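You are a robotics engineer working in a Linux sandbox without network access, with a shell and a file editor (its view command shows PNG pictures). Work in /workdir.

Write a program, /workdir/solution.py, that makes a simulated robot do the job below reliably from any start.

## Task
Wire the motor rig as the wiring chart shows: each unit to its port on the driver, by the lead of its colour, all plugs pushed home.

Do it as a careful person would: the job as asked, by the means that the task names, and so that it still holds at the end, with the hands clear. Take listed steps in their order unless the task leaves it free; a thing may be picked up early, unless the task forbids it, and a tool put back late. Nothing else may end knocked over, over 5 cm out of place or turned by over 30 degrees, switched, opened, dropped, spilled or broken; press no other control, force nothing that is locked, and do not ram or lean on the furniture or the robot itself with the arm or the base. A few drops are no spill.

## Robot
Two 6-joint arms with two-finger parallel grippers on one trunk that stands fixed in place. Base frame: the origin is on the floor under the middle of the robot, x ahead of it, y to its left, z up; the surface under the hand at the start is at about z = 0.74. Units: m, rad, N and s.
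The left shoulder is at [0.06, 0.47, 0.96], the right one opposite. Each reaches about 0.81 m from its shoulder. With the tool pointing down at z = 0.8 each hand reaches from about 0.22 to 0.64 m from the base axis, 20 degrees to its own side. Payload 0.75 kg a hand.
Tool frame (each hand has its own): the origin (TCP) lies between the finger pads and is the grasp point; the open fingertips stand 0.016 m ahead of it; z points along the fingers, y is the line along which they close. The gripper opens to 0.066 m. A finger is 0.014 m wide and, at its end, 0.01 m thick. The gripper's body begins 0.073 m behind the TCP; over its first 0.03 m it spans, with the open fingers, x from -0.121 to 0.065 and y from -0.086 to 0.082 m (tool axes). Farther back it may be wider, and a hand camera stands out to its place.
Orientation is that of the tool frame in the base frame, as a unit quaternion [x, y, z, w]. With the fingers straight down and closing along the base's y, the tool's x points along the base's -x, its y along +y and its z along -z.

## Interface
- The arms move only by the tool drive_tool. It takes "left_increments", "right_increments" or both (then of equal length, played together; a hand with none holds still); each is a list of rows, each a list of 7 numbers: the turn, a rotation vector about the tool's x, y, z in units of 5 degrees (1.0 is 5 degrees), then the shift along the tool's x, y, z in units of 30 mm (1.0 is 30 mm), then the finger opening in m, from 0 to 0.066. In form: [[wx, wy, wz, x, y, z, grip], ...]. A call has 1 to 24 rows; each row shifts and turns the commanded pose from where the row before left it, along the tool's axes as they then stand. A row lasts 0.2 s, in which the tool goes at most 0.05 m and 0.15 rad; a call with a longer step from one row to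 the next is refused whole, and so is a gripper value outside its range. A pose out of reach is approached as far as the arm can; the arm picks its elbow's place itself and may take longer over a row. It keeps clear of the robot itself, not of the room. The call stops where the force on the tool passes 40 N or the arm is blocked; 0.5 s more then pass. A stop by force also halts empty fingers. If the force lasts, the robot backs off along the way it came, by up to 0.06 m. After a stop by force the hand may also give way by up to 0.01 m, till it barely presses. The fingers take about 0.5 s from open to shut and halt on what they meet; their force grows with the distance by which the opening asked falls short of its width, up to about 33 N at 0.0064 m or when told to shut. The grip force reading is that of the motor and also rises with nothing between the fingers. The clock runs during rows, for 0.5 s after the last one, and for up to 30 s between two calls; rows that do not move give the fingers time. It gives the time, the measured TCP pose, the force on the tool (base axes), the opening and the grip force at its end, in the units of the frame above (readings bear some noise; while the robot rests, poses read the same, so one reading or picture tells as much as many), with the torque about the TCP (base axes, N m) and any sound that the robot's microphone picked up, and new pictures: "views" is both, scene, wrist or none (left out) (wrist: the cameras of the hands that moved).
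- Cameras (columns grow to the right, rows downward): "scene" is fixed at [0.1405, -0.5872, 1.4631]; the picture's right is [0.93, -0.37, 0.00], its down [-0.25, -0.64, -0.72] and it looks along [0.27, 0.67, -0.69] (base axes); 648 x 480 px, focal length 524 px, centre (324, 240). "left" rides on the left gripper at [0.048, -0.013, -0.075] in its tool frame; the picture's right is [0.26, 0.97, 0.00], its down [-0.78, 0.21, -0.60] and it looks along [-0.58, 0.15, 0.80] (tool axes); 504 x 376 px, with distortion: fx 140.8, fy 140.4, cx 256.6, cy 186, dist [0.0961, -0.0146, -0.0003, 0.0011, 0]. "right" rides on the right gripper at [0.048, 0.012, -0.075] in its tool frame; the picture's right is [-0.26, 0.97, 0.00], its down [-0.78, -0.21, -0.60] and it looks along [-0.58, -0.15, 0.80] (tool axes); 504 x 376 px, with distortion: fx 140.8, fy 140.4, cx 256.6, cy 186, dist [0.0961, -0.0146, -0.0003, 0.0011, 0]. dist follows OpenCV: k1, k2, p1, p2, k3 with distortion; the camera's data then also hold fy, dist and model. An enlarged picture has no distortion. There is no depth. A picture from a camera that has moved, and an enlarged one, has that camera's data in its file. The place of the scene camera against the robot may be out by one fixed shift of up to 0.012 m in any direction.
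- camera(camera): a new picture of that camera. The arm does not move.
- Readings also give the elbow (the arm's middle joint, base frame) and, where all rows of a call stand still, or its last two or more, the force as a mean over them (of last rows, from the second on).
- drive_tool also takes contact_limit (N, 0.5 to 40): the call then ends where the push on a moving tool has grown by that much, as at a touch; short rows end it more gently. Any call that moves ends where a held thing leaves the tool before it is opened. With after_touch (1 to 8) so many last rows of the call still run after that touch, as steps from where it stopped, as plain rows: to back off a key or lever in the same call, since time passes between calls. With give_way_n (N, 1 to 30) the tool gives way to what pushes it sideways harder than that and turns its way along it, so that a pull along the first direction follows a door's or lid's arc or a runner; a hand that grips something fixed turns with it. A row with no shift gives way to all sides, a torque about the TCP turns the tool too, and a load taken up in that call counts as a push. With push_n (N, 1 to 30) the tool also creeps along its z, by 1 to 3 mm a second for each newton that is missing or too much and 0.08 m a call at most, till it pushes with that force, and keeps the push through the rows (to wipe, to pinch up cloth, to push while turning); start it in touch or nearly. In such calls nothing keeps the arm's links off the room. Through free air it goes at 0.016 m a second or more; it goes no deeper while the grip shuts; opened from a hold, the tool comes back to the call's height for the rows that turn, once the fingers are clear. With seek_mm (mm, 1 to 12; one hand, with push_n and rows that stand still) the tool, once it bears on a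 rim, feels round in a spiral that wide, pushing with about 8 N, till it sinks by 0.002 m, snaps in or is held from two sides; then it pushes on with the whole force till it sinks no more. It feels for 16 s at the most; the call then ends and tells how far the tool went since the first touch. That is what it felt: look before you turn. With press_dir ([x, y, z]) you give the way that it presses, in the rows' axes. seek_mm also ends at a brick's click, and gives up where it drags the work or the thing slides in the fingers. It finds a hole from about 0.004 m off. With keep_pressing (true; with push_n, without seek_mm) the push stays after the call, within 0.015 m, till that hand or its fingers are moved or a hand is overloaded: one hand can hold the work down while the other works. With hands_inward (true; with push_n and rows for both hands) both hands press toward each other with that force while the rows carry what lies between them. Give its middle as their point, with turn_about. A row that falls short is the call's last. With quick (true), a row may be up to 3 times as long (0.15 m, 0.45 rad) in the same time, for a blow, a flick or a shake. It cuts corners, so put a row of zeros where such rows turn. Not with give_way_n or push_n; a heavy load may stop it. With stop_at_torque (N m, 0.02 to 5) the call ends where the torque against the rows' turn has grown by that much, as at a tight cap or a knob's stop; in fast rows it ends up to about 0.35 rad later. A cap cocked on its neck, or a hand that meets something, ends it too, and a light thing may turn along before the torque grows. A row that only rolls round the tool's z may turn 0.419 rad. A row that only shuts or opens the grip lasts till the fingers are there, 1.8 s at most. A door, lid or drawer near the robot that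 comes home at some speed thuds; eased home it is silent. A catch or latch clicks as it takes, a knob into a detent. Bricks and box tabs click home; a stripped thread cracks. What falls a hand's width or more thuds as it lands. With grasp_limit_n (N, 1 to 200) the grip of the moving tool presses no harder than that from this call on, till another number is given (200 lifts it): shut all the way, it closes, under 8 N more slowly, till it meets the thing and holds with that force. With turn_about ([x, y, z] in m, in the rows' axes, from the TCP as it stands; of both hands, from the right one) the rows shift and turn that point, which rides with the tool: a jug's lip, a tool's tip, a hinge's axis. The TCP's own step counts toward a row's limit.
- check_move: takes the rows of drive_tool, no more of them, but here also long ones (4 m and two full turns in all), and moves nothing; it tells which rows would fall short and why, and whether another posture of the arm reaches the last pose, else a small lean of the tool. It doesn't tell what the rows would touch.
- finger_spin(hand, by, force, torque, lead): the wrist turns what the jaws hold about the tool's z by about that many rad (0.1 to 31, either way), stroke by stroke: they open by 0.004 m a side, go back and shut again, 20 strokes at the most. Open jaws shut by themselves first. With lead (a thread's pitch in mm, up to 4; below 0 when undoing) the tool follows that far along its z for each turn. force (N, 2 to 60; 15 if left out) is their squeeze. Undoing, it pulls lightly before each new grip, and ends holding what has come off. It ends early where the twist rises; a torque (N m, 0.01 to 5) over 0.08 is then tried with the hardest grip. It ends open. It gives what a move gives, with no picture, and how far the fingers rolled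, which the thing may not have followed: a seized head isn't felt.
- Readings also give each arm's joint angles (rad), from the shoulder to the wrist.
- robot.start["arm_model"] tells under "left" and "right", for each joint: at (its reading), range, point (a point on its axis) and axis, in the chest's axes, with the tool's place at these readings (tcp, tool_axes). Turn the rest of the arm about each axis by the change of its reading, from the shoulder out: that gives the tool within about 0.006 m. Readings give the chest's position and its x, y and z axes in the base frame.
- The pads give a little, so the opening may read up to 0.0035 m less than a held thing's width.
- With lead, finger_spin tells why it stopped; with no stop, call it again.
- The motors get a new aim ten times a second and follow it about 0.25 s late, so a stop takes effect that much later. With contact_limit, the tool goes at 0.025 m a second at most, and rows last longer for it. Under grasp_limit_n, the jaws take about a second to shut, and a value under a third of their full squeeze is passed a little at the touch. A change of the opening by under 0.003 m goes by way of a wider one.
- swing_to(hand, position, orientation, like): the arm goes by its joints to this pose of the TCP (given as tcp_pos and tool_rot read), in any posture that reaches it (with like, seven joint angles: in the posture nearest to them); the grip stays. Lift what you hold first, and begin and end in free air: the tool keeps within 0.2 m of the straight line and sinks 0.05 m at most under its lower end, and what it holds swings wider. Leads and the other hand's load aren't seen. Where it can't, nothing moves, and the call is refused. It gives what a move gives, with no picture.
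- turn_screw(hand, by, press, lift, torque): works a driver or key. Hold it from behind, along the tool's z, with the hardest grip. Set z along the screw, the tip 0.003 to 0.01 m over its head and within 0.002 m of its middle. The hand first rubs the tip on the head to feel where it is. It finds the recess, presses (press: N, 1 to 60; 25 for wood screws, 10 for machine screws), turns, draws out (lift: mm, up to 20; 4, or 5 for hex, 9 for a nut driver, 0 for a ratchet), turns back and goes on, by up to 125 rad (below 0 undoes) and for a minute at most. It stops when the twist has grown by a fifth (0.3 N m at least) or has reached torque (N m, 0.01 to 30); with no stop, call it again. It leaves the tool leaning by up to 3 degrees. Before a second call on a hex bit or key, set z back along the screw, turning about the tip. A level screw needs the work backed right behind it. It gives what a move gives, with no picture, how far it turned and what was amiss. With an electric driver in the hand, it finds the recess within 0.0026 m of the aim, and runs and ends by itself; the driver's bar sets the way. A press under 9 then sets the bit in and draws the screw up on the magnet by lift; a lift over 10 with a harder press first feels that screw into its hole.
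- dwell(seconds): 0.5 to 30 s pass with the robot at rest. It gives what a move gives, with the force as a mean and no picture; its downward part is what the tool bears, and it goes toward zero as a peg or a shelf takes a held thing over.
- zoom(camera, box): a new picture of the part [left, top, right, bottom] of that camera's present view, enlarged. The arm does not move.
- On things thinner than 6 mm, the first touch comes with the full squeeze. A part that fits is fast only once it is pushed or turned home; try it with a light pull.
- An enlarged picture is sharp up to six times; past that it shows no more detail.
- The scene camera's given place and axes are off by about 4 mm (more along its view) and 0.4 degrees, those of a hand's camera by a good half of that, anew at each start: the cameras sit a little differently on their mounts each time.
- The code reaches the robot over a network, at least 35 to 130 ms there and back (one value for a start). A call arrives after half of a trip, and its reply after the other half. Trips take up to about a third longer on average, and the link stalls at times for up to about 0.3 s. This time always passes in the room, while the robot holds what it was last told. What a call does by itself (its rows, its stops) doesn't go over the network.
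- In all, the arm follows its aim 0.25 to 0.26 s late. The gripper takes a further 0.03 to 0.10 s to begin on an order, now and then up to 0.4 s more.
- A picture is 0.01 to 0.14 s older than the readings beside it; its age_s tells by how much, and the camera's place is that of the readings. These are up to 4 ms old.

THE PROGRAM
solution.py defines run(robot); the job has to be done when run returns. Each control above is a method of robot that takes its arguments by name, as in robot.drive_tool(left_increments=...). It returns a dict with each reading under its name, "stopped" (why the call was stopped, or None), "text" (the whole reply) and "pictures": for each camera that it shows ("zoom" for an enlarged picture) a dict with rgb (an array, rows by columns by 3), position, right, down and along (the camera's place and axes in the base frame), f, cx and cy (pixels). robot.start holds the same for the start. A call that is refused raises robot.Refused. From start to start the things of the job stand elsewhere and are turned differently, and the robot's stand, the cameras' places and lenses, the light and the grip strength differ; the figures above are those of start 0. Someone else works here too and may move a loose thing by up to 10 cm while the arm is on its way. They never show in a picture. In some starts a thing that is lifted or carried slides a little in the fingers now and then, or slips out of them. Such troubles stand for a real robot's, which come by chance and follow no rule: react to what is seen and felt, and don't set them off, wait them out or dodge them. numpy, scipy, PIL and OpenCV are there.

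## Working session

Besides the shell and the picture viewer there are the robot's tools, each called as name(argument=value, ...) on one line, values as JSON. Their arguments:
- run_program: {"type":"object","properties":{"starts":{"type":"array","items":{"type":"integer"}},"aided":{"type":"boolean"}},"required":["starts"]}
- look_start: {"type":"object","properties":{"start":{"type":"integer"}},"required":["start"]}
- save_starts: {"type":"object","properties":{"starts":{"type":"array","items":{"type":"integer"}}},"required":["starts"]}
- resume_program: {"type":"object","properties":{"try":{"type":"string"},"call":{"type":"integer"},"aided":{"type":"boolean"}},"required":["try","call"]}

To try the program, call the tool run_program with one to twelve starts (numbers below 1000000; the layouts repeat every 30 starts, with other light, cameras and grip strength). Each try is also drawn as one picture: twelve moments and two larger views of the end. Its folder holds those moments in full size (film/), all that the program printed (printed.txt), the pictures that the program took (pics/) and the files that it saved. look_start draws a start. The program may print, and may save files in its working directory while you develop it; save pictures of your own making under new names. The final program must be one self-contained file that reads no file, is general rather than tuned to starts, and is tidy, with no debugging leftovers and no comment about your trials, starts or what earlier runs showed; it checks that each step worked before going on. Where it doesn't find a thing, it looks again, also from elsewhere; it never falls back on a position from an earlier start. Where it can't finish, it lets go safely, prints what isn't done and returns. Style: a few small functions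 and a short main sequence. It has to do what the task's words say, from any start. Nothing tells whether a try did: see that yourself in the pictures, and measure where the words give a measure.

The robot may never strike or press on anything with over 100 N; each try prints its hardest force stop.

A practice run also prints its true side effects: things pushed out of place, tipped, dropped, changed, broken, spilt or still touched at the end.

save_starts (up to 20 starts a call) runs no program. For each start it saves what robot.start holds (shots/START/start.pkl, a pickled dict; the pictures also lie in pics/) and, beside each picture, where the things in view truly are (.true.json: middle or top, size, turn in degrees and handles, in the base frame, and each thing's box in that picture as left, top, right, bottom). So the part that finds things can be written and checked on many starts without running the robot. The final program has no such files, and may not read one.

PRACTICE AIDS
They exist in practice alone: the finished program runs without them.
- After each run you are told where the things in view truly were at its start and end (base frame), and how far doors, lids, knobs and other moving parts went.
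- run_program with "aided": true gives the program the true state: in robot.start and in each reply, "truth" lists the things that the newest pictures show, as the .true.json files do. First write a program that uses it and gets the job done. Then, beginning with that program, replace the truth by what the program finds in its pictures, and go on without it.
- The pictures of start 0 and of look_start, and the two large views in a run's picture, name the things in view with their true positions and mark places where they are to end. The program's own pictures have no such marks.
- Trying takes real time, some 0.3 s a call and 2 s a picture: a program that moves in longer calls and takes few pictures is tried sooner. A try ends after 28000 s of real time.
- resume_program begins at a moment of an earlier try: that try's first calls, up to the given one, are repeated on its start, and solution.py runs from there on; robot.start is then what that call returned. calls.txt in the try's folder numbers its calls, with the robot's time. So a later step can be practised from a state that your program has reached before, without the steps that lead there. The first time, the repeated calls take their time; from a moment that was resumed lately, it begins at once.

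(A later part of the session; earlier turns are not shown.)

View /workdir/v/c.png

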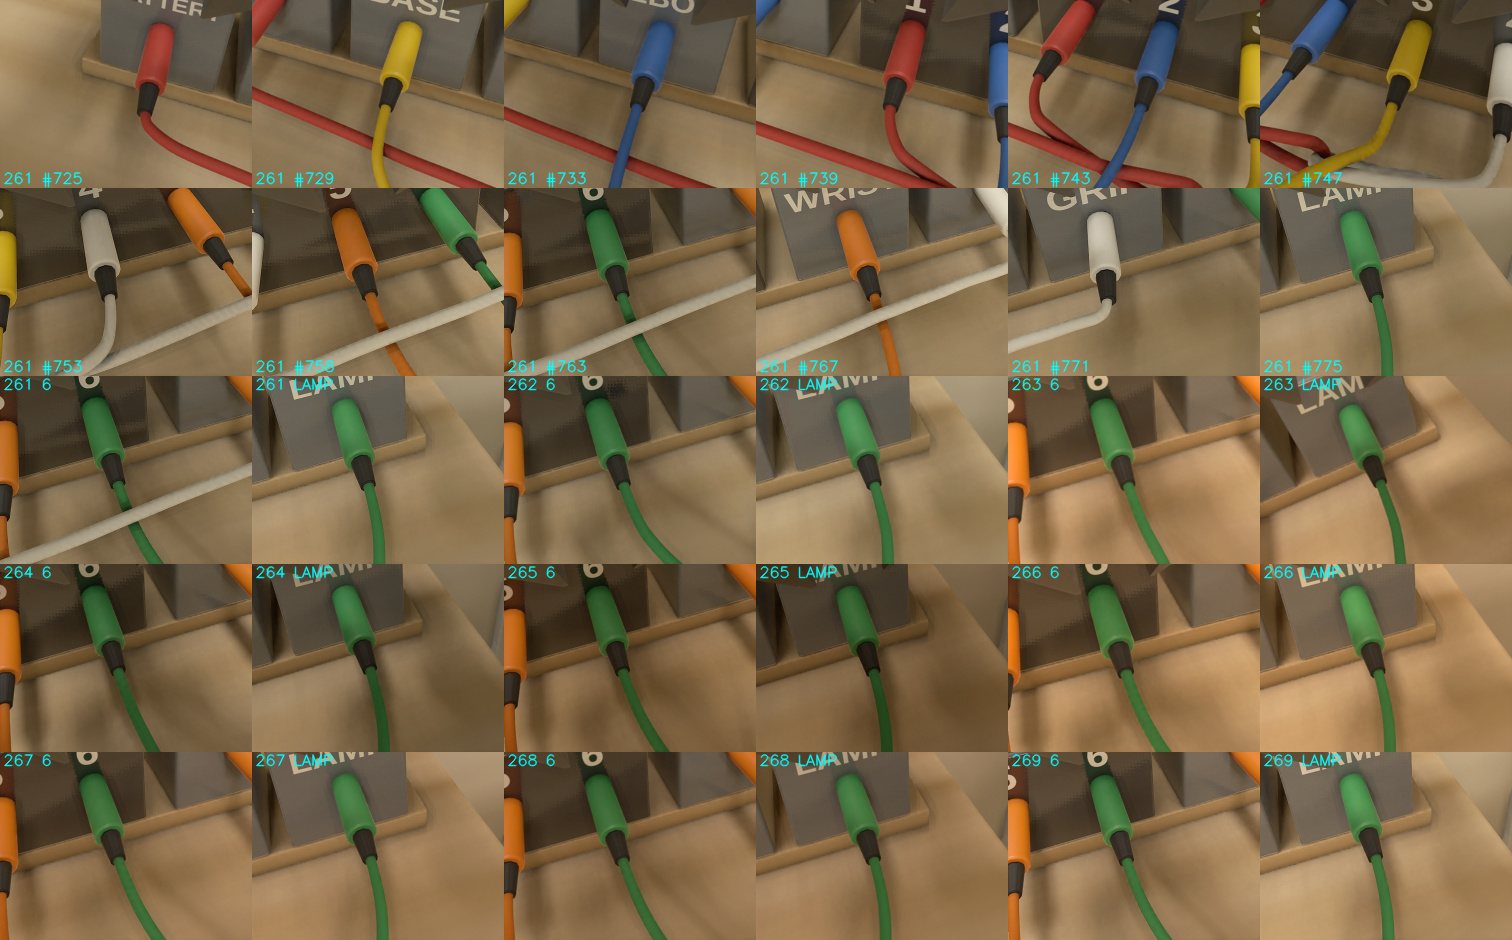

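```bash
cd /workdir && for d in runs/03[012]_*; do cmp -s $d/solution.py solution.py || echo "differs $d"; done; ls -d runs/03[012]_* | wc -l; cmp solution.py final_029.py && echo same; python3 lint.py; grep -n "^import\|^from\|open(\|print(" solution.py | cut -c1-130; grep -n -i "trial\|earlier run\|debug\|start [0-9]" solution.py; echo; grep -l Setback runs/03[012]_*/printed.txt | wc -l; cat runs/03[012]_*/printed.txt | sed -E 's/(red|blue|green|white|yellow|orange|left|right) //; s/socket .*/socket/' | sort | uniq -c | sort -rn
```

```text
30
same
unused top ['run']
unused attr set()
1523 lines; longest [120, 120, 120, 120, 120] over 120: 0
7:from collections import Counter, namedtuple
8:from contextlib import suppress
9:from functools import cached_property, lru_cache
10:from itertools import combinations, islice, permutations, product
12:import cv2
13:import numpy as np
14:from scipy.optimize import linear_sum_assignment
15:from scipy.spatial.transform import Rotation
1392:            print("Setback:", setback)
1457:                print("Setback:", setback)
1515:            print("All twelve plugs are home.")
1517:            print("Not done: the last check has not passed. Sockets without their plug:", job.unwired())
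1519:        print("Not done, nothing is wired:", setback)

16
     30 All twelve plugs are home.
     11 Setback: the arm was stopped
      6 Setback: something is under the fingers
      6 Setback: another lead lies over the plug
      5 Setback: the plug is not to be had where it was seen
      3 Setback: the fingers do not hold the plug alone
      2 Setback: the plug does not go into socket
      1 Setback: the plug is not seen in the fingers
      1 Setback: the plug has turned in the fingers
```

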